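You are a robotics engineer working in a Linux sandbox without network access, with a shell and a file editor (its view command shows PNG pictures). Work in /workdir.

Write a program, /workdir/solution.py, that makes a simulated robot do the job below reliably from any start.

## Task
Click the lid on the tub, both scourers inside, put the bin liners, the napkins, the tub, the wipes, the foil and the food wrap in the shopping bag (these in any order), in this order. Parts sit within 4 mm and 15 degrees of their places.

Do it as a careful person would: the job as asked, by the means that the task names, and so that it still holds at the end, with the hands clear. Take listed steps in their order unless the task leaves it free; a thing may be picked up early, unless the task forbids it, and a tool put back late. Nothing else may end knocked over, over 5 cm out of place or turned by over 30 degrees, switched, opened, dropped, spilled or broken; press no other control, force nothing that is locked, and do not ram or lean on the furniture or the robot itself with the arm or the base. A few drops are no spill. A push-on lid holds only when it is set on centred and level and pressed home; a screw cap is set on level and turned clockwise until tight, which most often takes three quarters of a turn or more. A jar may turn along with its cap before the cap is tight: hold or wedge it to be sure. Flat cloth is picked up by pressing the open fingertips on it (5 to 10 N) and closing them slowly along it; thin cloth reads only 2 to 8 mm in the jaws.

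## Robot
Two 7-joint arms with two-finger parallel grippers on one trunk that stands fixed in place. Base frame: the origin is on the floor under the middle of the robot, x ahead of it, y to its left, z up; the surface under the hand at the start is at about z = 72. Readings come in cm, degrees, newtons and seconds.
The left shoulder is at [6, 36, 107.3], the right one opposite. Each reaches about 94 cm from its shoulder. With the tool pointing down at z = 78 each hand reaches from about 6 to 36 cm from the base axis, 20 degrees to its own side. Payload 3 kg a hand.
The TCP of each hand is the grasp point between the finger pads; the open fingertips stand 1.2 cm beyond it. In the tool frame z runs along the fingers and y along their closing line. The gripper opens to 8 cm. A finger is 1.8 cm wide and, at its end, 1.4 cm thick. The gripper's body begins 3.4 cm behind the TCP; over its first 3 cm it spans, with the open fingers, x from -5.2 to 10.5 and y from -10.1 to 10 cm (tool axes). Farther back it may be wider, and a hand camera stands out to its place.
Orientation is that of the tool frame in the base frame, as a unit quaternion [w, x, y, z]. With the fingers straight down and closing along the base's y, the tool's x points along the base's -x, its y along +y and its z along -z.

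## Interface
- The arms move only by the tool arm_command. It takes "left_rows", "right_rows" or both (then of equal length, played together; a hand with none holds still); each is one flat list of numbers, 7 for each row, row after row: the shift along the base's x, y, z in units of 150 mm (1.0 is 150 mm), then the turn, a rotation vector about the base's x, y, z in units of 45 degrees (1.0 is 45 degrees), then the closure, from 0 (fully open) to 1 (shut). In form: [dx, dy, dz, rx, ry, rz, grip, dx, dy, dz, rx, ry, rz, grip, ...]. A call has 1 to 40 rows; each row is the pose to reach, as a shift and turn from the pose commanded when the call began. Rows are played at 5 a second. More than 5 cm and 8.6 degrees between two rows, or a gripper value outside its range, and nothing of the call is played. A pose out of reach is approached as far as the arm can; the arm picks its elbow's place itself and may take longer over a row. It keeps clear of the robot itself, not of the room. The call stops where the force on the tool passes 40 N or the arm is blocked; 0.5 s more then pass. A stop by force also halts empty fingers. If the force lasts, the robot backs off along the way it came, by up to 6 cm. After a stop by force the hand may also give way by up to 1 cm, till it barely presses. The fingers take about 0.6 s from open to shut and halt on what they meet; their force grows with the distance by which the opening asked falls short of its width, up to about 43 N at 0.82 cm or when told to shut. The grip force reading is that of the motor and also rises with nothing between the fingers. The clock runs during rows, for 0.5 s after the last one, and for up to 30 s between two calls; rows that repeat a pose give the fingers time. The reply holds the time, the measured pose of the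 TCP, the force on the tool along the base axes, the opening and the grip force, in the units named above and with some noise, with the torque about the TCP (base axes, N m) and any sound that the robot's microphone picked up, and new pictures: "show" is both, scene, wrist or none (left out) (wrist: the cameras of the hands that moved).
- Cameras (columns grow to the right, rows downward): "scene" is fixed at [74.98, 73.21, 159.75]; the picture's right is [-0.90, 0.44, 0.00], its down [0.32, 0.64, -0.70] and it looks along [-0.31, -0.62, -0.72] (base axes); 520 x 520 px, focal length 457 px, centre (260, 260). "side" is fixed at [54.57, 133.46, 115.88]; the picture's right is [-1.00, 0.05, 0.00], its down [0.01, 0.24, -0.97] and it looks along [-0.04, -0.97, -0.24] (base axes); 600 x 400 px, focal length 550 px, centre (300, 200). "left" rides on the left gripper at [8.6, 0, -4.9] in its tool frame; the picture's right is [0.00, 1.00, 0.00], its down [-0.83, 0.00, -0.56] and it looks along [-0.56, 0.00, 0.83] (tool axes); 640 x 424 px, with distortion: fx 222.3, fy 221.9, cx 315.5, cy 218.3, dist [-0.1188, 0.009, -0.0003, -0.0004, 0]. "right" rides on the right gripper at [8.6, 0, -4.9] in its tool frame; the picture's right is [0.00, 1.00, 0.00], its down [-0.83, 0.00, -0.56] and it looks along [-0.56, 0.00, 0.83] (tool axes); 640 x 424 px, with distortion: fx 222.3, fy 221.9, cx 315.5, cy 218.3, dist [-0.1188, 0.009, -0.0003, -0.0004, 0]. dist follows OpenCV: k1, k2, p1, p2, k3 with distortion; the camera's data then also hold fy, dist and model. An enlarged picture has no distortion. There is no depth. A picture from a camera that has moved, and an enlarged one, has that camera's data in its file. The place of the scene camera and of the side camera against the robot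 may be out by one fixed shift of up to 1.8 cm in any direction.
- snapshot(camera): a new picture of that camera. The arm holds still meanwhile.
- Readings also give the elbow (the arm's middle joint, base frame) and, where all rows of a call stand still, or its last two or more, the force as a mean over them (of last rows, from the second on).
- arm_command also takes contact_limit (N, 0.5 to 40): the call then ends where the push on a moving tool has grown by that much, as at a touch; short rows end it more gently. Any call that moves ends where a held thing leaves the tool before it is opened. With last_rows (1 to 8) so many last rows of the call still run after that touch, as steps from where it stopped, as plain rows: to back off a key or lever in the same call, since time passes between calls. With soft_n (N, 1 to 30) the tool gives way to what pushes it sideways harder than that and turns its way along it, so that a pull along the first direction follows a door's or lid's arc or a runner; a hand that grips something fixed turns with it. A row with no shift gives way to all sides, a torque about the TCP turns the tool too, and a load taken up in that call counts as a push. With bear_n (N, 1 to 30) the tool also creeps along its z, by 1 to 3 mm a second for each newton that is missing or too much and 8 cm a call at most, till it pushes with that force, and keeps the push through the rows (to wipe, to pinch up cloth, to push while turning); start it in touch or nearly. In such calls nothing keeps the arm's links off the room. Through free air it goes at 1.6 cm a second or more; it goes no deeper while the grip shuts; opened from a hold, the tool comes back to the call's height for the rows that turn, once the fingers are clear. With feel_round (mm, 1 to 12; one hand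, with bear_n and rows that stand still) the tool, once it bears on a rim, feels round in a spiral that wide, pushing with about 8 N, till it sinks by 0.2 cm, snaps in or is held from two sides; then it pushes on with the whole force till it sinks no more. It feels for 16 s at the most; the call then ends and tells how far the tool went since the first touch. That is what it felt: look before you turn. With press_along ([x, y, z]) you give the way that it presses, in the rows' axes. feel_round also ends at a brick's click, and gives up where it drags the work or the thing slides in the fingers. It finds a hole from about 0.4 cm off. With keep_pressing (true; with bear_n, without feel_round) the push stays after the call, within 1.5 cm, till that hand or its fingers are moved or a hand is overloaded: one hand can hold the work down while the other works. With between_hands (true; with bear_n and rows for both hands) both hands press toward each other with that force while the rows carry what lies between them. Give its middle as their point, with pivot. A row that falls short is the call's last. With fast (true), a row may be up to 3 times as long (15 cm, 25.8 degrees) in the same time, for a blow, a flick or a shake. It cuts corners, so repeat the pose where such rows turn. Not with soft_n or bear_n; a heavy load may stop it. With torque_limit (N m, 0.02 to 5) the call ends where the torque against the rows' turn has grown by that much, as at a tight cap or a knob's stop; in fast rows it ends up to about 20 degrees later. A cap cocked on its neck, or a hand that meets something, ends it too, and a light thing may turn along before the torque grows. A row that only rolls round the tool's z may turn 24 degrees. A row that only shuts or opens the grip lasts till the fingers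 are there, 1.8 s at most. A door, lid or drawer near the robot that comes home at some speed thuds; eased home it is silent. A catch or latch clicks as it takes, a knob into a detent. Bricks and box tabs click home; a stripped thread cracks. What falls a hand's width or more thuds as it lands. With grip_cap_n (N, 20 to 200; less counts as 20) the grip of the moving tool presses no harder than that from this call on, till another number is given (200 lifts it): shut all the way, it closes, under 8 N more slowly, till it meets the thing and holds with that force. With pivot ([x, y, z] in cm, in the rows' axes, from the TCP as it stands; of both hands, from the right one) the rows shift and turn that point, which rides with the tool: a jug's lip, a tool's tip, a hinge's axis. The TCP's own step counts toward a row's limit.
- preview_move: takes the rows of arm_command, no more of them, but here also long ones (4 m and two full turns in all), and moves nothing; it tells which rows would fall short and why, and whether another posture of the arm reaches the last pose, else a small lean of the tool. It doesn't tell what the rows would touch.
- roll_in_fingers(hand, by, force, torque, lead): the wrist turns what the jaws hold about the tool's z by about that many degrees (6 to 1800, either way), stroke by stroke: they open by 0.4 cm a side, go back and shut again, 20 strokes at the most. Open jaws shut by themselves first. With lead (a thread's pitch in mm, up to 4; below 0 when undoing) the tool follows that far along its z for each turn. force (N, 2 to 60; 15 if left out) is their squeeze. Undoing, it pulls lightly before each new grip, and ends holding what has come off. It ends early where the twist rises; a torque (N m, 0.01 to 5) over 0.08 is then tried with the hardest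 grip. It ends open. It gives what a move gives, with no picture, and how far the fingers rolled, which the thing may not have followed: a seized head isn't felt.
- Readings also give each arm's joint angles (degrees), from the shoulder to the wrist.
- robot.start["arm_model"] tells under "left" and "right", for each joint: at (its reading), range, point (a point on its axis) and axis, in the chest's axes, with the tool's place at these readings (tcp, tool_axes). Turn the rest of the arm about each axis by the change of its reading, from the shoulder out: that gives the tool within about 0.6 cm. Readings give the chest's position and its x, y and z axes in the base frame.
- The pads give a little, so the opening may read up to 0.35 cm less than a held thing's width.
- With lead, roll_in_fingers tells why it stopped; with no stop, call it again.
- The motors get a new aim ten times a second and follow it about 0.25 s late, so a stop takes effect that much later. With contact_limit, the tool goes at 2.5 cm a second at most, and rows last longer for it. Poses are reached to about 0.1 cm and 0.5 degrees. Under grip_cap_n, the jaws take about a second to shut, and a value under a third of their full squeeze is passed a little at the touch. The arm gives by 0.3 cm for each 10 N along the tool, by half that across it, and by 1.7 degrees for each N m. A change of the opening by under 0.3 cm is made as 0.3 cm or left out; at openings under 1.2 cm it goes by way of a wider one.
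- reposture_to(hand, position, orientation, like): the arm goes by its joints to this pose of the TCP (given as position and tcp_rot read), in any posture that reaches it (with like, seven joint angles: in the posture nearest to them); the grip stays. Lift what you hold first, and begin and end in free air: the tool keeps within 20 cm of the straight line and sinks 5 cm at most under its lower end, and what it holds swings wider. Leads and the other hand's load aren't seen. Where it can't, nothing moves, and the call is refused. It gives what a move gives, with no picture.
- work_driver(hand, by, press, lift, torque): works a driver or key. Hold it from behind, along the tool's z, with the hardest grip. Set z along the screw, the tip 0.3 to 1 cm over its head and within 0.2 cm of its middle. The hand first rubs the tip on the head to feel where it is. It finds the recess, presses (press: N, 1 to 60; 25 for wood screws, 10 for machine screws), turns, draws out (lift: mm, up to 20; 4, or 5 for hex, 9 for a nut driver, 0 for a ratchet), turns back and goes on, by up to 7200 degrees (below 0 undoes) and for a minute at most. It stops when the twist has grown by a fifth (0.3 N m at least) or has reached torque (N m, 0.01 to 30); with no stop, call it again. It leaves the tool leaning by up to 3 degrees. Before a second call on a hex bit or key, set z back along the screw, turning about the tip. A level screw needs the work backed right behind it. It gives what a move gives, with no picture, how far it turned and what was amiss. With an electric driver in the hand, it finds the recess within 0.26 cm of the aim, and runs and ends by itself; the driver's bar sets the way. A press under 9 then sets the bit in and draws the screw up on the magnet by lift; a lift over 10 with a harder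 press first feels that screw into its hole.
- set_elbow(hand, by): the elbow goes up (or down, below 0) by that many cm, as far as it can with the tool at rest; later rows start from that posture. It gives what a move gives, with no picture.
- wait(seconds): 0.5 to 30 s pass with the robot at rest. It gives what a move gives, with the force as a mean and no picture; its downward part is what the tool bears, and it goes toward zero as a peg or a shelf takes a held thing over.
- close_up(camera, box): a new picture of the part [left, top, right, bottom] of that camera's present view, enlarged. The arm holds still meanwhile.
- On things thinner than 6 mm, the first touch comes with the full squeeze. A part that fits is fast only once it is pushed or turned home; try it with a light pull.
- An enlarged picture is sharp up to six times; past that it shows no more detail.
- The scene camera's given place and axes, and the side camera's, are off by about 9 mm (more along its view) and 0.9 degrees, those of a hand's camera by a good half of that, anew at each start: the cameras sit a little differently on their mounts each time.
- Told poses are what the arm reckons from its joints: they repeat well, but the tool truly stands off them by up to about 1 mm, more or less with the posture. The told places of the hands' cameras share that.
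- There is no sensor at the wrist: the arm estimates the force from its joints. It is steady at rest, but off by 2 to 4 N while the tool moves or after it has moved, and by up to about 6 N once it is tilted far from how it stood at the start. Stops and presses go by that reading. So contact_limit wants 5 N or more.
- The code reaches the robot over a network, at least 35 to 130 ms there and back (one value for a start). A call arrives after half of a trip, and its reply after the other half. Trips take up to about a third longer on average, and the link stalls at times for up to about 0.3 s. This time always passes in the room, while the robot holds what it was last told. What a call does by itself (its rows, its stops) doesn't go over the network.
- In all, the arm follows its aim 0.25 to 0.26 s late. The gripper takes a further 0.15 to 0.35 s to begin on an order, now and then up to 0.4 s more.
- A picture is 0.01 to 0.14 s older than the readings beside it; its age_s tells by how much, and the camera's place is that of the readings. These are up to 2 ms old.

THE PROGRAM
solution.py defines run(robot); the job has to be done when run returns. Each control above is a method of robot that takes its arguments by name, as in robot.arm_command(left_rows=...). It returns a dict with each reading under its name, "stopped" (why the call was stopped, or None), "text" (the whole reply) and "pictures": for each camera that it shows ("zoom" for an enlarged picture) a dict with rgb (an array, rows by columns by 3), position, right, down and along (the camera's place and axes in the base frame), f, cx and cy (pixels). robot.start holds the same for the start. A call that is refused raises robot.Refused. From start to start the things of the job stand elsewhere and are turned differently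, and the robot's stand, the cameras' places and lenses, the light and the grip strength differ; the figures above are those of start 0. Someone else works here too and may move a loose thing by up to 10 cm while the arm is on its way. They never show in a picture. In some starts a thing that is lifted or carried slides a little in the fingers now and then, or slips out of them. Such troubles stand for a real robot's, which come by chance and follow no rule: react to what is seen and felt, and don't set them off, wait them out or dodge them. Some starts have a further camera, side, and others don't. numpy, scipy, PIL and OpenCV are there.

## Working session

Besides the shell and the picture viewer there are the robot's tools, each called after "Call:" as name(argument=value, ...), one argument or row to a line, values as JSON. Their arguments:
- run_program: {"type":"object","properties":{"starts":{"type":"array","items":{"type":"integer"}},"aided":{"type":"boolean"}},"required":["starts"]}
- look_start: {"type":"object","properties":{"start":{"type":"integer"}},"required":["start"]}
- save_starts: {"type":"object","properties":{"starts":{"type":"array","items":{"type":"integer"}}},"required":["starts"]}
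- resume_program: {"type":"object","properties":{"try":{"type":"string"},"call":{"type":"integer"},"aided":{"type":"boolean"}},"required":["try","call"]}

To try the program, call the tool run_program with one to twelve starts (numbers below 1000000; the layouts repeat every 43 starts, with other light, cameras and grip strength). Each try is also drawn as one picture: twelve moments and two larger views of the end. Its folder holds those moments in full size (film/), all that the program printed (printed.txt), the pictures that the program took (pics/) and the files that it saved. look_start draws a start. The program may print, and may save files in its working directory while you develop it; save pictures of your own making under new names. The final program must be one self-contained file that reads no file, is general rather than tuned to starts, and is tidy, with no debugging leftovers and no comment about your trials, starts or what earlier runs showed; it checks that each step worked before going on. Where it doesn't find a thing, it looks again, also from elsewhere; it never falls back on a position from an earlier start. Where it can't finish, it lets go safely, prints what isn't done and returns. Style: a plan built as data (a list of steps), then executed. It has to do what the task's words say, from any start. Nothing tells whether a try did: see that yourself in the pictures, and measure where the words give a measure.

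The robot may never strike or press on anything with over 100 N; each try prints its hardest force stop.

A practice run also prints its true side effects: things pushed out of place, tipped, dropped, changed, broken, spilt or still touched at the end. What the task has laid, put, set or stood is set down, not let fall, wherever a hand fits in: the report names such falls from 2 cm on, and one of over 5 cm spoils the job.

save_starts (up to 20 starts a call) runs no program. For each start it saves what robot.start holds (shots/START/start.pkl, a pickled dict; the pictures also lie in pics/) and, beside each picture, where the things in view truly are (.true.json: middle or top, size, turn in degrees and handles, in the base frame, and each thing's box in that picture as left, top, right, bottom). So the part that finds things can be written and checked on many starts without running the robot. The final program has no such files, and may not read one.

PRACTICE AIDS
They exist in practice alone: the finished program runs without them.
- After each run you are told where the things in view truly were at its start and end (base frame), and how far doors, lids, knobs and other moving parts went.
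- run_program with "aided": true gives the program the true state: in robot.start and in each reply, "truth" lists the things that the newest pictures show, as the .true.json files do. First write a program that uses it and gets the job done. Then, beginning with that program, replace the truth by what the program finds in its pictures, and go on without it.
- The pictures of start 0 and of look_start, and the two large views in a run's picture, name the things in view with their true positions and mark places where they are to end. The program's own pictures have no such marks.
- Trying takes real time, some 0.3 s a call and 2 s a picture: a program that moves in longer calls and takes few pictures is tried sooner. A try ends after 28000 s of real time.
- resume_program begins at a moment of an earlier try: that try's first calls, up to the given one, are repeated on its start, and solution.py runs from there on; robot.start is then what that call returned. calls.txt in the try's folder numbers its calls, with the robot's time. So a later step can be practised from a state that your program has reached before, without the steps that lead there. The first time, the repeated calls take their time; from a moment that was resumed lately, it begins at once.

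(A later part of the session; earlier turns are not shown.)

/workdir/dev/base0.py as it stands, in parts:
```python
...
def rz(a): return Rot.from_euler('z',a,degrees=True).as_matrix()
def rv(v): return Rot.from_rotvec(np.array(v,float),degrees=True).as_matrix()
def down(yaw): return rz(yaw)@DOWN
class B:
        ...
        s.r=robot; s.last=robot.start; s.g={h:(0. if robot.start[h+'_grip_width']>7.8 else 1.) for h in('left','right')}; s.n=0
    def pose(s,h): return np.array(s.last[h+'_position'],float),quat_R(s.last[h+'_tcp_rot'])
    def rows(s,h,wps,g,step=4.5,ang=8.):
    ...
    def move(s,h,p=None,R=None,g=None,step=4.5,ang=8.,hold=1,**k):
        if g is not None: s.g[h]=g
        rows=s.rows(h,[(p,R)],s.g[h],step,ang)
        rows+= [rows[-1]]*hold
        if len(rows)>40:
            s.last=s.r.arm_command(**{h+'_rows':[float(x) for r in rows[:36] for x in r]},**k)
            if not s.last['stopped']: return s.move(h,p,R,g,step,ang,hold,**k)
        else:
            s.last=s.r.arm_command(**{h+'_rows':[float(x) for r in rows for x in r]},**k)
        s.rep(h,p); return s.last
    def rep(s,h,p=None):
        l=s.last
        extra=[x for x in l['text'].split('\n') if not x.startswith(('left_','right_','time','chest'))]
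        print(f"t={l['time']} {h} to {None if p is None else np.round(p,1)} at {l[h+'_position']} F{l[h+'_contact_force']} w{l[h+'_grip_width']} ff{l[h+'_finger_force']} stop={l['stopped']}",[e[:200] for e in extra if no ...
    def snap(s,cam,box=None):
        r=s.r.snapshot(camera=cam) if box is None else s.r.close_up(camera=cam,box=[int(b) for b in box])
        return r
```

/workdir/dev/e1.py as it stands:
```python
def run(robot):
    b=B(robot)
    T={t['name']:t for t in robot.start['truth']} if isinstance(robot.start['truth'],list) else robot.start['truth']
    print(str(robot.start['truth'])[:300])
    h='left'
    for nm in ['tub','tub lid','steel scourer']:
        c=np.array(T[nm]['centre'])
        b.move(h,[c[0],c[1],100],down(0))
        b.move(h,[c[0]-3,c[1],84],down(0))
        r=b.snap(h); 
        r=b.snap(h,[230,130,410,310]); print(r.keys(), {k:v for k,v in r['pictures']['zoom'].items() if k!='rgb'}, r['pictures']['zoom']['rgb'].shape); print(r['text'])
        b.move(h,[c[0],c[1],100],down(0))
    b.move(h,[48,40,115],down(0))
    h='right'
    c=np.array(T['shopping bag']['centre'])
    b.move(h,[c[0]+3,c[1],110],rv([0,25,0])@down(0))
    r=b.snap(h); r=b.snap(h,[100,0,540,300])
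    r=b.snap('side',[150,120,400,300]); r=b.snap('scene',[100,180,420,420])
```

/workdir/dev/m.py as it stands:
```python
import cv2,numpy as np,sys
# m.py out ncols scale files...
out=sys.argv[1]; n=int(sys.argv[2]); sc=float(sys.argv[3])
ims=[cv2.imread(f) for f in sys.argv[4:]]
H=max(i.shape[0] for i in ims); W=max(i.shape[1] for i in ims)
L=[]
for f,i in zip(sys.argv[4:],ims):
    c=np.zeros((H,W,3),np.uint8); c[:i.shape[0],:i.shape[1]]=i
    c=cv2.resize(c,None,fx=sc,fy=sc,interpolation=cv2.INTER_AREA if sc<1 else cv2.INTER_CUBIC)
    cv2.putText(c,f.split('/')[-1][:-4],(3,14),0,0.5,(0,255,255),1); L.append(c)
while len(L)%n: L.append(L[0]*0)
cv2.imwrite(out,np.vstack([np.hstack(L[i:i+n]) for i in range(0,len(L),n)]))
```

Call:
run_program(
  starts=[8],
  aided=true,
)

```text
start 8: the program ran to its end; ended at 20 s after 19 calls; force stops 0; side effects: none; picture: runs/004_start8/film.png
truly, at the start (base frame, cm): tub middle [43.8, 28.5, 73.0], turned -180.0 degrees; steel scourer middle [61.2, 23.3, 73.7], turned 29.0 degrees; steel scourer middle [33.4, 42.9, 73.7], turned -146.0 degrees; tub lid middle [50.0, 41.0, 73.4], turned -89.0 degrees; bin liners middle [63.7, 40.8, 74.6], turned -56.0 degrees; shopping bag middle [47.4, 1.0, 79.2]; napkins middle [73.8, -14.0, 74.1], turned 51.0 degrees; wipes middle [55.9, -36.6, 73.6], turned -34.0 degrees; foil middle [36.2, -40.2, 74.1], turned -85.0 degrees; food wrap middle [43.9, -29.5, 74.1], turned -177.0 degrees
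truly, at the end (base frame, cm): tub middle [43.8, 28.5, 73.0], turned -180.0 degrees; steel scourer middle [61.2, 23.3, 73.7], turned 29.0 degrees; steel scourer middle [33.4, 42.9, 73.7], turned -146.0 degrees; tub lid middle [50.0, 41.0, 73.4], turned -89.0 degrees; bin liners middle [63.7, 40.8, 74.6], turned -56.0 degrees; shopping bag middle [47.4, 1.0, 79.2]; napkins middle [73.8, -14.0, 74.1], turned 51.0 degrees; wipes middle [55.9, -36.6, 73.6], turned -34.0 degrees; foil middle [36.2, -40.2, 74.1], turned -85.0 degrees; food wrap middle [43.9, -29.5, 74.1], turned -177.0 degrees
40 115] at [48.01, 40.0, 114.97] F[-0.3, 0.0, 1.2] w8.0 ff0.1 stop=None ["left joints allow a turn about the tool's z of: [260.0, -130.0]"]
t=3.4 right to [ 49.5   1.  100. ] at [49.44, 0.98, 100.03] F[1.4, 3.6, 2.0] w8.0 ff0.1 stop=None ["right joints allow a turn about the tool's z of: [70.0, -250.0]"]
t=6.0 right to [49.5  1.  88. ] at [49.6, 1.0, 87.99] F[2.9, 1.5, -0.5] w8.0 ff0.1 stop=None ["right joints allow a turn about the tool's z of: [80.0, -290.0]"]
[([47.4, 1.0, 79.2], [[35.7, 17.0, 72.0], [35.7, -15.0, 72.0], [71.0, -4.0, 87.2], [70.7, 6.2, 86.5]], 90.0)]
t=7.7 right to [49.5  1.  83. ] at [49.41, 0.99, 82.96] F[0.5, -0.5, 0.7] w8.0 ff0.0 stop=None ["right joints allow a turn about the tool's z of: [120.0, -290.0]"]
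[([47.4, 1.0, 79.2], [[35.7, 17.0, 72.0], [35.7, -15.0, 72.0], [71.0, -4.0, 87.2], [70.7, 6.2, 86.5]], 90.0)]
t=9.4 right to [49.5  1.  78. ] at [49.56, 0.99, 78.02] F[1.5, 1.5, 1.3] w8.0 ff0.2 stop=None ["right joints allow a turn about the tool's z of: [120.0, -290.0]"]
[([47.4, 1.0, 79.1], [[35.7, 17.0, 72.0], [35.7, -15.0, 72.0], [71.0, -4.0, 87.2], [70.7, 6.2, 86.5]], 90.0)]
t=10.9 right to [49.5  1.  74.5] at [49.49, 1.03, 74.54] F[2.8, 0.4, -0.7] w8.0 ff0.1 stop=None ["right joints allow a turn about the tool's z of: [120.0, -290.0]"]
[([47.4, 1.0, 79.1], [[35.7, 17.0, 72.0], [35.7, -15.0, 72.0], [71.0, -4.0, 87.2], [70.7, 6.2, 86.5]], 90.0)]
t=13.3 right to [49.5  1.  84. ] at [49.46, 0.97, 83.99] F[2.2, 1.2, -1.4] w8.0 ff0.1 stop=None ["right joints allow a turn about the tool's z of: [120.0, -290.0]"]
[([47.4, 1.0, 79.2], [[35.7, 17.0, 72.0], [35.7, -15.0, 72.0], [71.0, -4.0, 87.2], [70.7, 6.2, 86.5]], 90.0)]
t=15.3 right to [49.5  1.  92. ] at [49.54, 0.98, 92.0] F[1.6, 1.7, 0.4] w8.0 ff0.1 stop=None ["right joints allow a turn about the tool's z of: [80.0, -280.0]"]
[([47.4, 1.0, 79.4], [[35.7, 17.0, 74.6], [35.7, -15.0, 72.0], [71.0, -4.0, 87.2], [70.7, 6.2, 86.5]], 93.7)]
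t=18.0 right to [ 49.5   1.  104. ] at [49.48, 1.01, 104.03] F[0.8, 2.2, -0.2] w8.0 ff0.1 stop=None ["right joints allow a turn about the tool's z of: [70.0, -250.0]"]
[([47.4, 1.0, 79.2], [[35.7, 17.0, 72.0], [35.7, -15.0, 72.0], [71.0, -4.0, 87.2], [70.7, 6.2, 86.5]], 90.0)]
t=19.7 right to [ 49.5   1.  110. ] at [49.52, 1.0, 109.98] F[0.5, 1.7, 0.6] w8.0 ff0.1 stop=None ["right joints allow a turn about the tool's z of: [70.0, -250.0]"]
[([47.4, 1.0, 79.2], [[35.7, 17.0, 72.0], [35.7, -15.0, 72.0], [71.0, -4.0, 87.2], [70.7, 6.2, 86.5]], 90.0)]
```

```bash
cd /workdir; d=$(ls -d runs/* | tail -1); cut -c1-170 $d/printed.txt; cd $d/pics; python3 /workdir/dev/m.py /tmp/a.png 5 0.7 $(ls *.png | grep -v ^000)
```

```text
t=1.4 left to [ 48  40 115] at [48.01, 40.0, 114.97] F[-0.3, 0.0, 1.2] w8.0 ff0.1 stop=None ["left joints allow a turn about the tool's z of: [260.0, -130.0]"]
t=3.4 right to [ 49.5   1.  100. ] at [49.44, 0.98, 100.03] F[1.4, 3.6, 2.0] w8.0 ff0.1 stop=None ["right joints allow a turn about the tool's z of: [70.0, -250.0]"]
t=6.0 right to [49.5  1.  88. ] at [49.6, 1.0, 87.99] F[2.9, 1.5, -0.5] w8.0 ff0.1 stop=None ["right joints allow a turn about the tool's z of: [80.0, -290.0]"]
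[([47.4, 1.0, 79.2], [[35.7, 17.0, 72.0], [35.7, -15.0, 72.0], [71.0, -4.0, 87.2], [70.7, 6.2, 86.5]], 90.0)]
t=7.7 right to [49.5  1.  83. ] at [49.41, 0.99, 82.96] F[0.5, -0.5, 0.7] w8.0 ff0.0 stop=None ["right joints allow a turn about the tool's z of: [120.0, -290.0]"]
[([47.4, 1.0, 79.2], [[35.7, 17.0, 72.0], [35.7, -15.0, 72.0], [71.0, -4.0, 87.2], [70.7, 6.2, 86.5]], 90.0)]
t=9.4 right to [49.5  1.  78. ] at [49.56, 0.99, 78.02] F[1.5, 1.5, 1.3] w8.0 ff0.2 stop=None ["right joints allow a turn about the tool's z of: [120.0, -290.0]"]
[([47.4, 1.0, 79.1], [[35.7, 17.0, 72.0], [35.7, -15.0, 72.0], [71.0, -4.0, 87.2], [70.7, 6.2, 86.5]], 90.0)]
t=10.9 right to [49.5  1.  74.5] at [49.49, 1.03, 74.54] F[2.8, 0.4, -0.7] w8.0 ff0.1 stop=None ["right joints allow a turn about the tool's z of: [120.0, -290.0]"]
[([47.4, 1.0, 79.1], [[35.7, 17.0, 72.0], [35.7, -15.0, 72.0], [71.0, -4.0, 87.2], [70.7, 6.2, 86.5]], 90.0)]
t=13.3 right to [49.5  1.  84. ] at [49.46, 0.97, 83.99] F[2.2, 1.2, -1.4] w8.0 ff0.1 stop=None ["right joints allow a turn about the tool's z of: [120.0, -290.0]"]
[([47.4, 1.0, 79.2], [[35.7, 17.0, 72.0], [35.7, -15.0, 72.0], [71.0, -4.0, 87.2], [70.7, 6.2, 86.5]], 90.0)]
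t=15.3 right to [49.5  1.  92. ] at [49.54, 0.98, 92.0] F[1.6, 1.7, 0.4] w8.0 ff0.1 stop=None ["right joints allow a turn about the tool's z of: [80.0, -280.0]"]
[([47.4, 1.0, 79.4], [[35.7, 17.0, 74.6], [35.7, -15.0, 72.0], [71.0, -4.0, 87.2], [70.7, 6.2, 86.5]], 93.7)]
t=18.0 right to [ 49.5   1.  104. ] at [49.48, 1.01, 104.03] F[0.8, 2.2, -0.2] w8.0 ff0.1 stop=None ["right joints allow a turn about the tool's z of: [70.0, -250.0]"]
[([47.4, 1.0, 79.2], [[35.7, 17.0, 72.0], [35.7, -15.0, 72.0], [71.0, -4.0, 87.2], [70.7, 6.2, 86.5]], 90.0)]
t=19.7 right to [ 49.5   1.  110. ] at [49.52, 1.0, 109.98] F[0.5, 1.7, 0.6] w8.0 ff0.1 stop=None ["right joints allow a turn about the tool's z of: [70.0, -250.0]"]
[([47.4, 1.0, 79.2], [[35.7, 17.0, 72.0], [35.7, -15.0, 72.0], [71.0, -4.0, 87.2], [70.7, 6.2, 86.5]], 90.0)]
```

View /tmp/a.png

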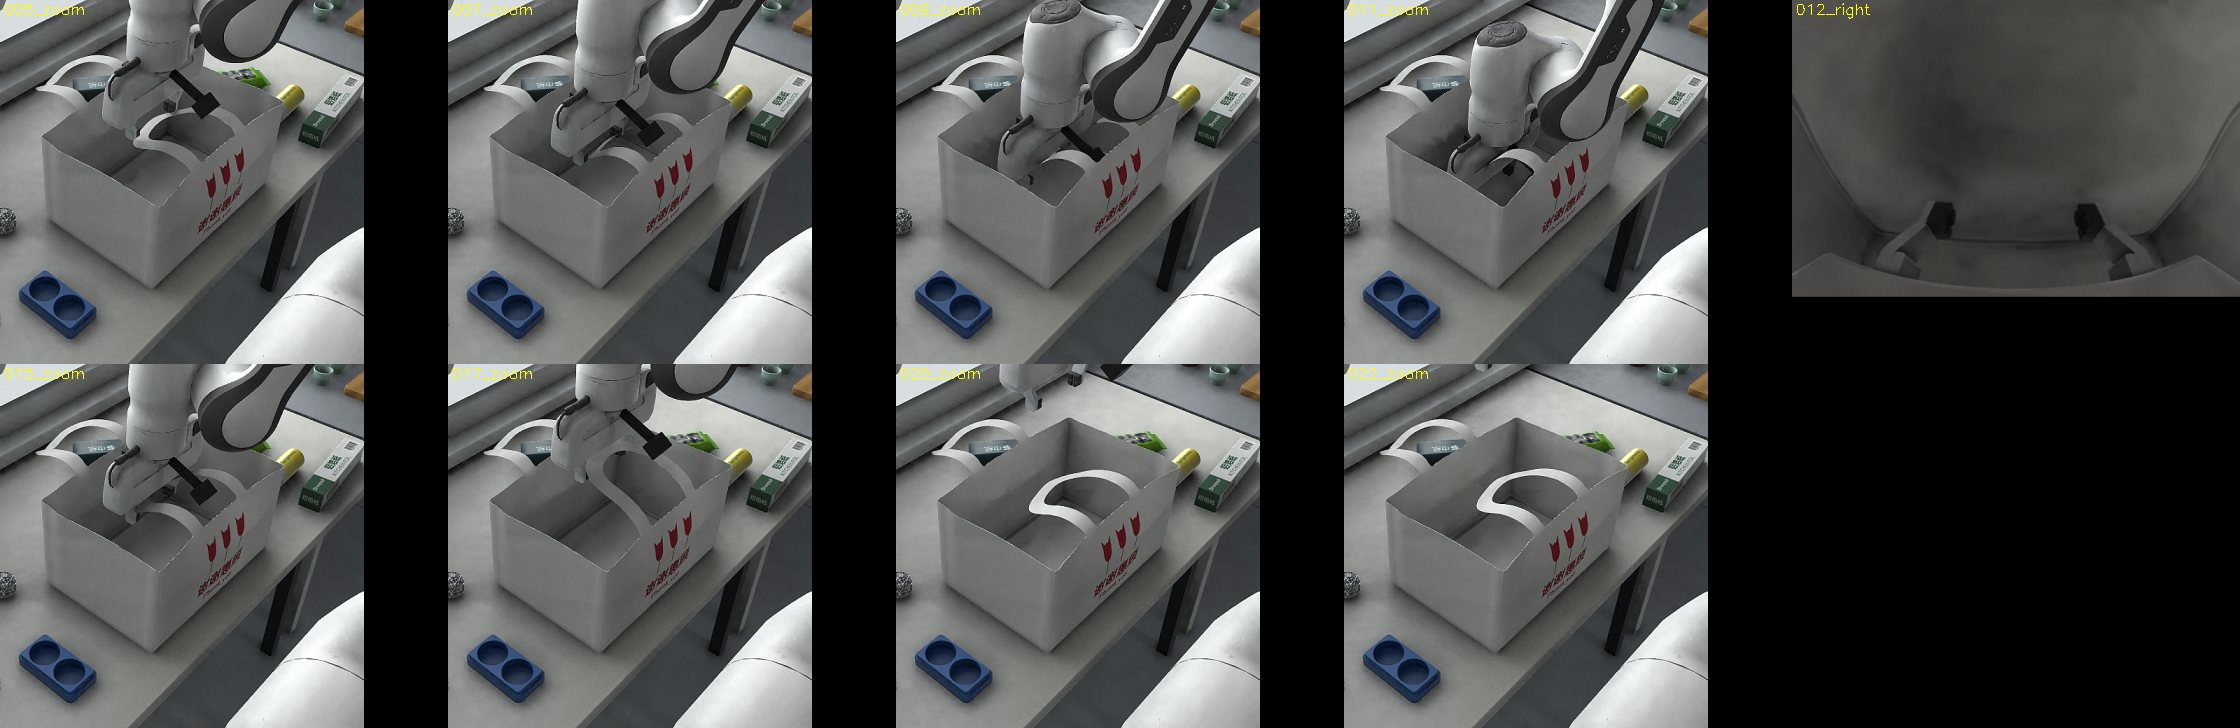

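```bash
cd /workdir; sed -i 's/,\[e\[:200\] for e in extra if not e.startswith(.truth.)\])/,*[e[:200] for e in extra if not e.startswith("truth") and "joints allow" not in e])/' dev/base0.py; cat > dev/e3.py <<'E'
def run(robot):
    b=B(robot)
    def bag():
        r=b.snap('scene',[180,100,460,380]); 
        print([ (t['centre'],t['corners'],t['top_z']) for t in r['truth'] if t['name']=='shopping bag'])
    b.move('left',[48,40,115],down(0))
    h='right'
    # pinch handle tip, closing along x
    b.move(h,[50.6,1,100],down(90),g=0.4)
    b.move(h,[50.6,1,87.0],down(90),step=2); 
    b.move(h,g=1.,hold=5); bag()
    for a in [30,60,90,120,150,175]:
        b.move(h,[36+13.5*np.cos(np.radians(a)),1,90+13.5*np.sin(np.radians(a))],down(90),step=2,hold=0)
        if a==90: bag()
    bag()
    b.move(h,g=0.3,hold=5); b.move(h,[23,1,105]); robot.wait(seconds=2); bag()
    b.move(h,[49.5,1,105],down(0),g=0.5)
    b.move(h,[49.5,1,77],down(0),step=2)
    b.move(h,[49.5,10,77],down(0),step=1); bag()
    b.move(h,[49.5,13,77],down(0),step=1); bag()
    b.move(h,[49.5,1,77],down(0),step=1.5); 
    b.move(h,[56,1,77],down(0),step=1); bag()
    b.move(h,[49.5,1,77],down(0),step=1.5); 
    b.move(h,[49.5,1,110],down(0),step=2); bag()
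E
cat dev/base0.py dev/e3.py > solution.py
```

```text
(no output)
```

Call:
run_program(
  starts=[8],
  aided=true,
)

```text
start 8: the program ran to its end; ended at 47 s after 29 calls; force stops 0; side effects: shop bag was pushed out of place; picture: runs/005_start8/film.png
truly, at the start (base frame, cm): tub middle [43.8, 28.5, 73.0], turned -180.0 degrees; steel scourer middle [61.2, 23.3, 73.7], turned 29.0 degrees; steel scourer middle [33.4, 42.9, 73.7], turned -146.0 degrees; tub lid middle [50.0, 41.0, 73.4], turned -89.0 degrees; bin liners middle [63.7, 40.8, 74.6], turned -56.0 degrees; shopping bag middle [47.4, 1.0, 79.2]; napkins middle [73.8, -14.0, 74.1], turned 51.0 degrees; wipes middle [55.9, -36.6, 73.6], turned -34.0 degrees; foil middle [36.2, -40.2, 74.1], turned -85.0 degrees; food wrap middle [43.9, -29.5, 74.1], turned -177.0 degrees
truly, at the end (base frame, cm): tub middle [43.4, 31.2, 73.0], turned -177.0 degrees; steel scourer middle [61.2, 23.3, 73.7], turned 29.0 degrees; steel scourer middle [33.4, 42.9, 73.7], turned -146.0 degrees; tub lid middle [50.0, 41.0, 73.4], turned -89.0 degrees; bin liners middle [63.7, 40.8, 74.6], turned -56.0 degrees; shopping bag middle [41.2, 0.1, 79.4]; napkins middle [73.8, -14.0, 74.1], turned 51.0 degrees; wipes middle [55.9, -36.6, 73.6], turned -34.0 degrees; foil middle [36.2, -40.2, 74.1], turned -85.0 degrees; food wrap middle [43.9, -29.5, 74.1], turned -177.0 degrees
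ht to None at [50.62, 1.02, 86.99] F[1.9, 2.0, -0.5] w0.16 ff32.8 stop=None
[([47.7, 1.0, 79.2], [[35.7, 17.0, 72.0], [35.7, -15.0, 72.1], [70.9, -3.9, 87.1], [70.5, 6.3, 86.4]], 90.0)]
t=10.9 right to [47.7  1.  96.8] at [47.7, 0.88, 96.68] F[2.2, 0.8, -0.2] w0.16 ff33.0 stop=None
t=12.4 right to [ 42.8   1.  101.7] at [42.68, 1.11, 101.76] F[0.8, 1.3, 0.7] w0.16 ff33.1 stop=None
t=13.8 right to [ 36.    1.  103.5] at [36.11, 0.97, 103.49] F[2.6, 1.1, 1.3] w0.16 ff32.8 stop=None
[([47.3, 1.4, 81.2], [[34.6, -14.0, 75.7], [72.8, -4.7, 84.8], [72.8, 5.5, 84.2], [36.0, 17.9, 75.9]], 104.2)]
t=15.3 right to [ 29.3   1.  101.7] at [29.19, 1.01, 101.71] F[2.9, 0.3, 0.8] w0.16 ff32.9 stop=None
t=16.7 right to [24.3  1.  96.8] at [24.38, 0.97, 96.72] F[2.5, 1.7, 1.1] w0.16 ff32.6 stop=None
t=17.9 right to [22.6  1.  91.2] at [22.47, 1.03, 91.18] F[0.7, 1.5, 0.6] w0.16 ff32.5 stop=None
[([38.3, 1.4, 79.2], [[18.3, -6.0, 92.1], [62.9, -4.5, 87.3], [62.9, 5.7, 86.6], [28.4, 17.8, 72.0]], 93.5)]
t=20.8 right to None at [22.48, 1.03, 91.2] F[0.7, 1.5, 0.5] w5.57 ff0.1 stop=None
t=22.4 right to [ 23   1 105] at [23.01, 1.0, 105.0] F[1.2, 1.8, 0.9] w5.57 ff0.0 stop=None
[([39.0, 1.4, 79.6], [[28.4, 17.8, 72.0], [27.1, -14.2, 72.0], [62.8, -4.5, 87.1], [62.9, 5.7, 86.4]], 102.8)]
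t=28.2 right to [ 49.5   1.  105. ] at [49.54, 0.96, 104.98] F[0.4, 0.8, 1.0] w3.97 ff0.1 stop=None
t=31.8 right to [49.5  1.  77. ] at [49.47, 1.04, 77.0] F[0.6, 0.8, 2.1] w3.96 ff0.1 stop=None
t=34.4 right to [49.5 10.  77. ] at [49.49, 9.99, 76.99] F[0.4, 1.9, 1.9] w3.96 ff0.0 stop=None
[([38.9, 9.6, 78.2], [[28.1, 25.4, 72.1], [28.3, -6.6, 72.1], [68.0, 7.3, 80.7], [67.9, 14.4, 79.6]], 102.0)]
t=36.1 right to [49.5 13.  77. ] at [49.54, 12.97, 76.98] F[1.3, 1.5, 0.9] w3.96 ff0.1 stop=None
[([39.3, 12.0, 78.2], [[27.8, 27.4, 72.1], [29.3, -4.6, 72.1], [68.3, 11.0, 81.0], [68.0, 18.0, 79.5]], 102.2)]
t=38.6 right to [49.5  1.  77. ] at [49.47, 1.02, 77.1] F[1.2, 3.5, -0.6] w3.96 ff0.1 stop=None
t=40.8 right to [56  1 77] at [55.95, 1.0, 76.92] F[1.3, 1.9, 1.6] w3.96 ff0.0 stop=None
[([45.5, 0.2, 78.4], [[33.7, 15.6, 72.5], [35.5, -16.4, 72.3], [74.7, -1.1, 81.1], [74.5, 6.0, 79.6]], 102.9)]
t=42.7 right to [49.5  1.  77. ] at [49.55, 1.01, 77.03] F[3.1, 0.4, 2.5] w3.96 ff0.0 stop=None
t=46.9 right to [ 49.5   1.  110. ] at [49.48, 0.94, 110.0] F[3.0, 0.0, -0.6] w3.97 ff0.0 stop=None
[([41.2, 0.1, 79.4], [[28.2, 15.1, 78.6], [30.8, -16.8, 72.0], [52.7, -15.0, 72.1], [50.1, 16.9, 72.1]], 98.8)]
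```

```bash
cd /workdir; d=$(ls -d runs/* | tail -1); cd $d/pics; python3 /workdir/dev/m.py /tmp/a.png 4 0.7 $(ls *.png | grep -v ^000)
```

```text
(no output)
```

View /tmp/a.png

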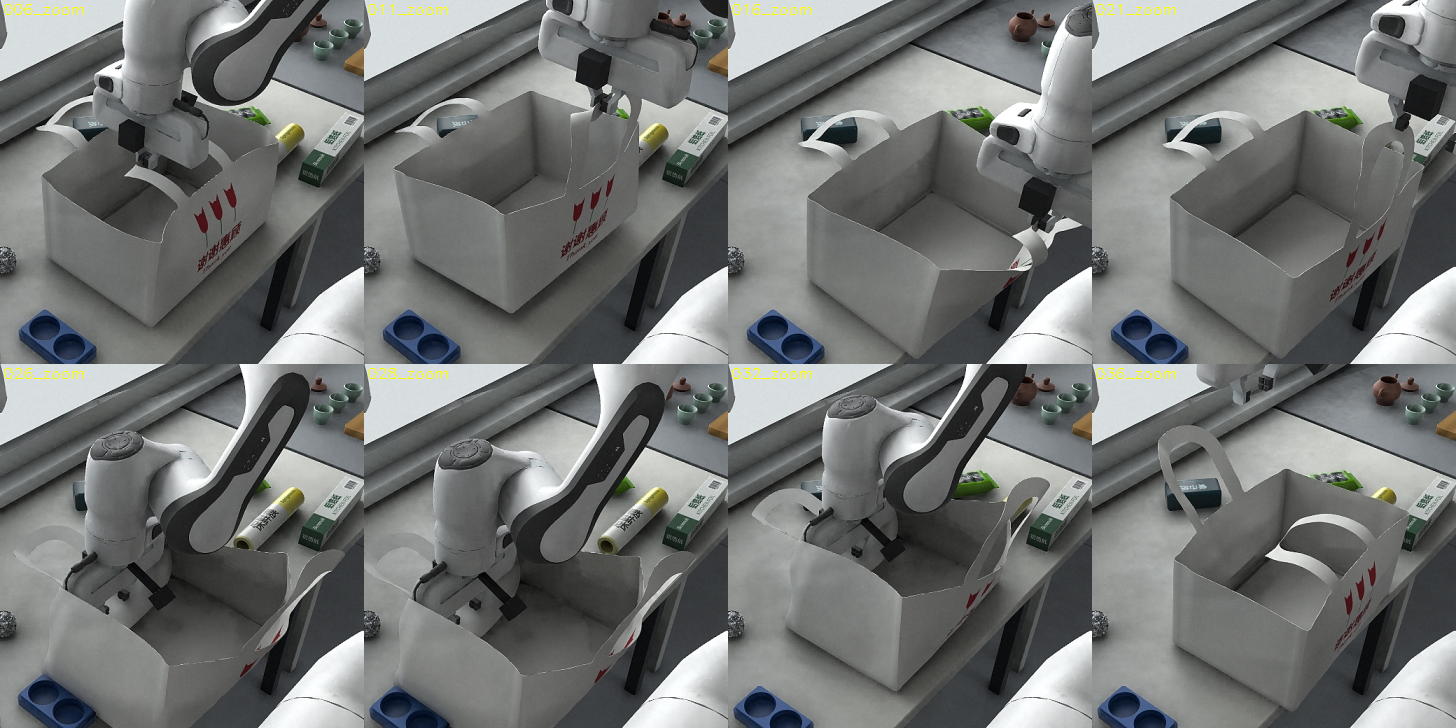

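```bash
cd /workdir; sed -i 's/        s.rep(h,p); return s.last/        if s.last["stopped"] or "reach" in s.last["text"] or getattr(s,"verbose",0): s.rep(h,p)\n        return s.last/' dev/base0.py; cat >> dev/base0.py <<'E'
    def path(s,h,wps,step=4.5,ang=8.,hold=1,**k):
        rows=s.rows(h,wps,s.g[h],step,ang); rows+=[rows[-1]]*hold
        s.last=s.r.arm_command(**{h+'_rows':[float(x) for r in rows for x in r]},**k)
        if s.last["stopped"] or "reach" in s.last["text"] or getattr(s,"verbose",0): s.rep(h,wps[-1][0])
        return s.last
    def zoom_at(s,cam,P,half):
        d=s.r.start['pictures'][cam]; q=np.array(P)-d['position']; z=q@d['along']
        u=d['cx']+d['f']*(q@d['right'])/z; v=d['cy']+d['f']*(q@d['down'])/z; r=d['f']*half/z
        H,W=d['rgb'].shape[:2]
        return s.snap(cam,[max(0,u-r),max(0,v-r),min(W,u+r),min(H,v+r)])
E
cat > dev/e4.py <<'E'
def run(robot):
    b=B(robot)
    T={t['name']:t for t in robot.start['truth']}
    c=np.array(T['shopping bag']['centre']); x0=c[0]-11.7; y0=c[1]
    var={(52,-4):0,(47,-9):1,(62,6):2}[(round(c[0]),round(c[1]))]
    def bag():
        r=b.zoom_at('scene',[x0+8,y0,88],26); 
        print([ (t['centre'],t['corners'],t['top_z']) for t in r['truth'] if t['name']=='shopping bag'])
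    b.move('left',[48,42,115],down(0))
    h='right'
    R=down(90)
    R0=rv([0,[0,20,20][var],0])@R
    R1=rv([0,[0,0,-20][var],0])@R
    b.move(h,[x0+15,y0,100],R0,g=0.3)
    b.move(h,[x0+15,y0,87.0],R0,step=2.5); 
    b.move(h,g=1.,hold=5); bag()
    b.path(h,[([x0+10,y0,93],R0),([x0+4,y0,97.5],R),([x0-2,y0,98],R),([x0-7,y0,95],R1),([x0-10,y0,91],R1),([x0-11,y0,88],R1)],step=2)
    bag()
    b.move(h,g=0.3,hold=5); b.move(h,[x0-11,y0,102],step=2); robot.wait(seconds=2); bag()
    robot.wait(seconds=4); bag()
E
cat dev/base0.py dev/e4.py > solution.py
```

```text
(no output)
```

Call:
run_program(
  starts=[0,3,2],
  aided=true,
)

```text
start 0: the program ran to its end; ended at 27 s after 13 calls; force stops 0; side effects: none; picture: runs/006_start0/film.png
truly, at the start (base frame, cm): tub middle [80.4, 26.1, 73.0], turned -14.0 degrees; steel scourer middle [61.0, 21.6, 73.7], turned 110.0 degrees; steel scourer middle [43.3, 30.6, 73.7], turned 65.0 degrees; tub lid middle [59.6, 31.8, 73.4], turned -167.0 degrees; bin liners middle [46.6, 45.4, 74.6], turned 151.0 degrees; shopping bag middle [52.4, -4.0, 79.2]; napkins middle [78.6, -22.7, 74.1], turned -133.0 degrees; wipes middle [70.1, -43.5, 73.6], turned -162.0 degrees; foil middle [40.5, -36.4, 74.1], turned 93.0 degrees; food wrap middle [52.7, -37.4, 74.1], turned 159.0 degrees
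truly, at the end (base frame, cm): tub middle [80.4, 26.1, 73.0], turned -14.0 degrees; steel scourer middle [61.0, 21.6, 73.7], turned 110.0 degrees; steel scourer middle [43.3, 30.6, 73.7], turned 65.0 degrees; tub lid middle [59.6, 31.8, 73.4], turned -167.0 degrees; bin liners middle [46.6, 45.4, 74.6], turned 151.0 degrees; shopping bag middle [52.4, -4.0, 79.3]; napkins middle [78.6, -22.7, 74.1], turned -133.0 degrees; wipes middle [70.1, -43.5, 73.6], turned -162.0 degrees; foil middle [40.5, -36.4, 74.1], turned 93.0 degrees; food wrap middle [52.7, -37.4, 74.1], turned 159.0 degrees
[([52.7, -4.0, 79.2], [[40.8, 12.0, 72.0], [40.7, -20.0, 72.1], [75.9, -8.9, 87.1], [75.6, 1.3, 86.5]], 90.0)]
[([51.2, -3.9, 79.2], [[29.8, 2.5, 90.7], [40.6, -19.9, 72.3], [76.3, -9.0, 87.1], [75.9, 1.2, 86.4]], 93.0)]
[([52.4, -4.0, 79.3], [[40.7, 12.0, 74.6], [40.7, -19.9, 72.0], [76.0, -9.0, 87.2], [75.7, 1.2, 86.5]], 91.4)]
[([52.4, -4.0, 79.3], [[40.7, 12.0, 74.6], [40.7, -19.9, 72.0], [76.0, -9.0, 87.2], [75.7, 1.2, 86.5]], 91.4)]

start 3: the program ran to its end; ended at 27 s after 13 calls; force stops 0; side effects: none; picture: runs/006_start3/film.png
truly, at the start (base frame, cm): tub middle [54.2, 21.0, 73.0], turned -43.0 degrees; steel scourer middle [55.7, 37.4, 73.7], turned 162.0 degrees; steel scourer middle [78.1, 24.3, 73.7], turned 59.0 degrees; tub lid middle [39.7, 34.4, 73.4], turned -147.0 degrees; bin liners middle [71.6, 6.5, 74.6], turned -115.0 degrees; shopping bag middle [47.4, -9.0, 79.2]; napkins middle [64.8, -20.5, 74.1], turned -85.0 degrees; wipes middle [69.2, -47.8, 73.6], turned 65.0 degrees; foil middle [37.1, -40.0, 74.1], turned -81.0 degrees; food wrap middle [46.1, -36.2, 74.1], turned -180.0 degrees
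truly, at the end (base frame, cm): tub middle [54.2, 21.0, 73.0], turned -43.0 degrees; steel scourer middle [55.7, 37.4, 73.7], turned 162.0 degrees; steel scourer middle [78.1, 24.3, 73.7], turned 59.0 degrees; tub lid middle [39.7, 34.4, 73.4], turned -147.0 degrees; bin liners middle [71.6, 6.5, 74.6], turned -115.0 degrees; shopping bag middle [46.7, -9.0, 79.3]; napkins middle [64.8, -20.5, 74.1], turned -85.0 degrees; wipes middle [69.2, -47.8, 73.6], turned 65.0 degrees; foil middle [37.1, -40.0, 74.1], turned -81.0 degrees; food wrap middle [46.1, -36.2, 74.1], turned -180.0 degrees
[([47.4, -9.0, 79.1], [[35.7, 7.0, 72.0], [35.7, -25.0, 72.0], [70.4, -13.8, 84.6], [68.9, -2.7, 85.0]], 89.0)]
[([46.8, -9.0, 79.2], [[23.7, -3.1, 86.1], [24.9, -16.1, 87.1], [71.0, -13.9, 87.1], [70.7, -3.8, 86.4]], 89.9)]
[([46.7, -9.0, 79.3], [[22.8, -4.1, 88.8], [22.8, -14.2, 89.2], [71.0, -13.9, 87.3], [70.7, -3.8, 86.5]], 90.7)]
[([46.7, -9.0, 79.3], [[22.8, -4.1, 88.8], [22.8, -14.2, 89.2], [71.0, -13.9, 87.3], [70.7, -3.8, 86.5]], 90.7)]

start 2: the program ran to its end; ended at 27 s after 13 calls; force stops 0; side effects: none; picture: runs/006_start2/film.png
truly, at the start (base frame, cm): tub middle [70.4, 36.2, 73.0], turned 23.0 degrees; steel scourer middle [56.0, 52.4, 73.7], turned -117.0 degrees; steel scourer middle [53.5, 36.6, 73.7], turned -57.0 degrees; tub lid middle [73.3, 47.9, 73.4], turned -12.0 degrees; bin liners middle [88.9, 19.5, 74.6], turned 162.0 degrees; shopping bag middle [62.4, 6.0, 79.2]; napkins middle [85.3, -22.7, 74.1], turned 36.0 degrees; wipes middle [84.5, -34.5, 73.6], turned -95.0 degrees; foil middle [51.1, -26.3, 74.1], turned -80.0 degrees; food wrap middle [63.3, -21.7, 74.1], turned 176.0 degrees
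truly, at the end (base frame, cm): tub middle [70.4, 36.2, 73.0], turned 23.0 degrees; steel scourer middle [56.0, 52.4, 73.7], turned -117.0 degrees; steel scourer middle [53.5, 36.6, 73.7], turned -57.0 degrees; tub lid middle [73.3, 47.9, 73.4], turned -12.0 degrees; bin liners middle [88.9, 19.5, 74.6], turned 162.0 degrees; shopping bag middle [61.7, 6.0, 79.3]; napkins middle [85.3, -22.7, 74.1], turned 36.0 degrees; wipes middle [84.5, -34.5, 73.6], turned -95.0 degrees; foil middle [51.1, -26.3, 74.1], turned -80.0 degrees; food wrap middle [63.3, -21.7, 74.1], turned 176.0 degrees
[([62.4, 6.0, 79.1], [[50.7, 22.0, 72.0], [50.7, -10.0, 72.0], [85.5, 1.1, 84.7], [83.9, 12.3, 85.1]], 89.0)]
[([61.8, 6.0, 79.2], [[39.5, 12.2, 86.6], [39.9, -0.8, 87.2], [86.0, 1.0, 87.1], [85.6, 11.2, 86.4]], 89.9)]
[([61.7, 6.0, 79.3], [[37.9, 11.1, 90.1], [38.0, 0.9, 89.9], [86.0, 1.0, 87.1], [85.7, 11.2, 86.4]], 91.0)]
[([61.7, 6.0, 79.3], [[37.9, 11.1, 90.1], [38.0, 0.9, 89.9], [86.0, 1.0, 87.1], [85.7, 11.2, 86.4]], 91.0)]
```

```bash
cd /workdir; python3 /workdir/dev/m.py /tmp/a.png 4 0.6 $(for d in $(ls -d runs/* | tail -3); do ls $d/pics/*.png | grep -v /000; done)
```

```text
(no output)
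```

View /tmp/a.png

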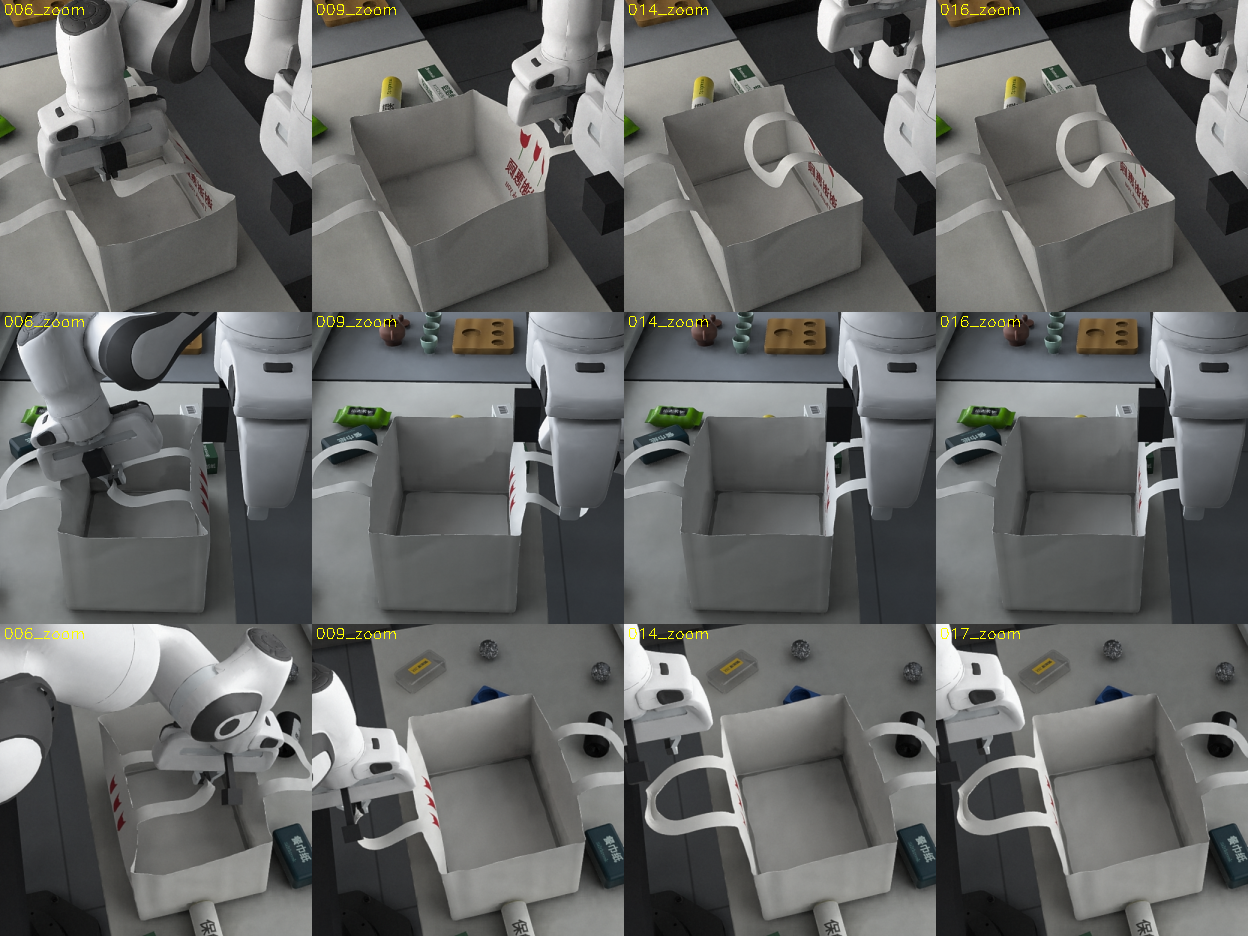

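```bash
cd /workdir; cat > dev/e5.py <<'E'
def wrap(a,c,per=180): return (a-c+per/2)%per-per/2+c
def run(robot):
    b=B(robot)
    TT=robot.start['truth']
    T={t['name']:t for t in TT}
    c=np.array(T['shopping bag']['centre'])
    var={(47,1):0,(52,-4):1,(62,6):2}[(round(c[0]),round(c[1]))]
    h='left'
    def tr(names):
        r=b.snap(h); print('   ',[(t['name'],t['centre'],t['yaw'],t['tilt']) for t in r['truth'] if t['name'] in names])
    tub=np.array(T['tub']['centre']); ty=wrap(T['tub']['yaw'],-10); ax=rz(ty)[:,0]
    r=robot.preview_move(left_rows=[0,0,-2,0,0,2,0, 4,0,-2,0,0,4,0]); print({k:v for k,v in r.items() if k!='truth'})
    for i,s in enumerate([t for t in TT if t['name']=='steel scourer']):
        p=np.array(s['centre']); y=90 if p[1]<c[1]+27 else 0
        y=-y
        b.move(h,[p[0],p[1],98],down(y),g=0); b.move(h,[p[0],p[1],80],down(y));  b.move(h,[p[0],p[1],[74.4,74.0,74.8][var]],step=2)
        b.move(h,g=1,hold=7,grip_cap_n=20); b.rep(h)
        b.move(h,[p[0],p[1],96]); b.rep(h); tr(['steel scourer'])
        q=tub+ax*2.38*(1 if i else -1)
        b.move(h,[q[0],q[1],96],down(ty)); b.move(h,[q[0],q[1],78])
        b.move(h,[q[0],q[1],74.4],step=1,contact_limit=6); b.rep(h); tr(['steel scourer','tub'])
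        b.move(h,g=0.3,hold=5);b.move(h,[q[0],q[1],82]); tr(['steel scourer','tub']);  b.move(h,[q[0],q[1],96])
    p=np.array(T['tub lid']['centre']); y=wrap(T['tub lid']['yaw'],-10)
    b.move(h,[p[0],p[1],96],down(y),g=0); b.move(h,[p[0],p[1],80]);  b.move(h,[p[0],p[1],74.2],step=2)
    b.move(h,g=1,hold=7,grip_cap_n=20); b.rep(h)
    b.move(h,[p[0],p[1],96]); b.rep(h); tr(['tub lid'])
    q=tub+ax*[0,0.15,0.3][var]
    b.move(h,[q[0],q[1],96],down(ty)); b.move(h,[q[0],q[1],79]); tr(['tub lid','tub'])
    b.move(h,[q[0],q[1],74.4],step=0.5,contact_limit=8); b.rep(h); tr(['tub lid','tub'])
    b.move(h,[q[0],q[1],74.0],step=0.3,contact_limit=30); b.rep(h); tr(['tub lid','tub'])
    b.move(h,g=0.,hold=5); b.move(h,[q[0],q[1],82]); tr(['tub lid','tub'])
    b.move(h,g=0.9,hold=5); b.move(h,[q[0],q[1],76],step=0.5,contact_limit=38); b.rep(h)
    b.move(h,[q[0],q[1],82],g=0); tr(['tub lid','tub','steel scourer'])
    b.snap(h,[200,130,430,330])
    b.zoom_at('scene',tub,9);b.zoom_at('side',tub,9)
E
cat dev/base0.py dev/e5.py > solution.py
```

```text
(no output)
```

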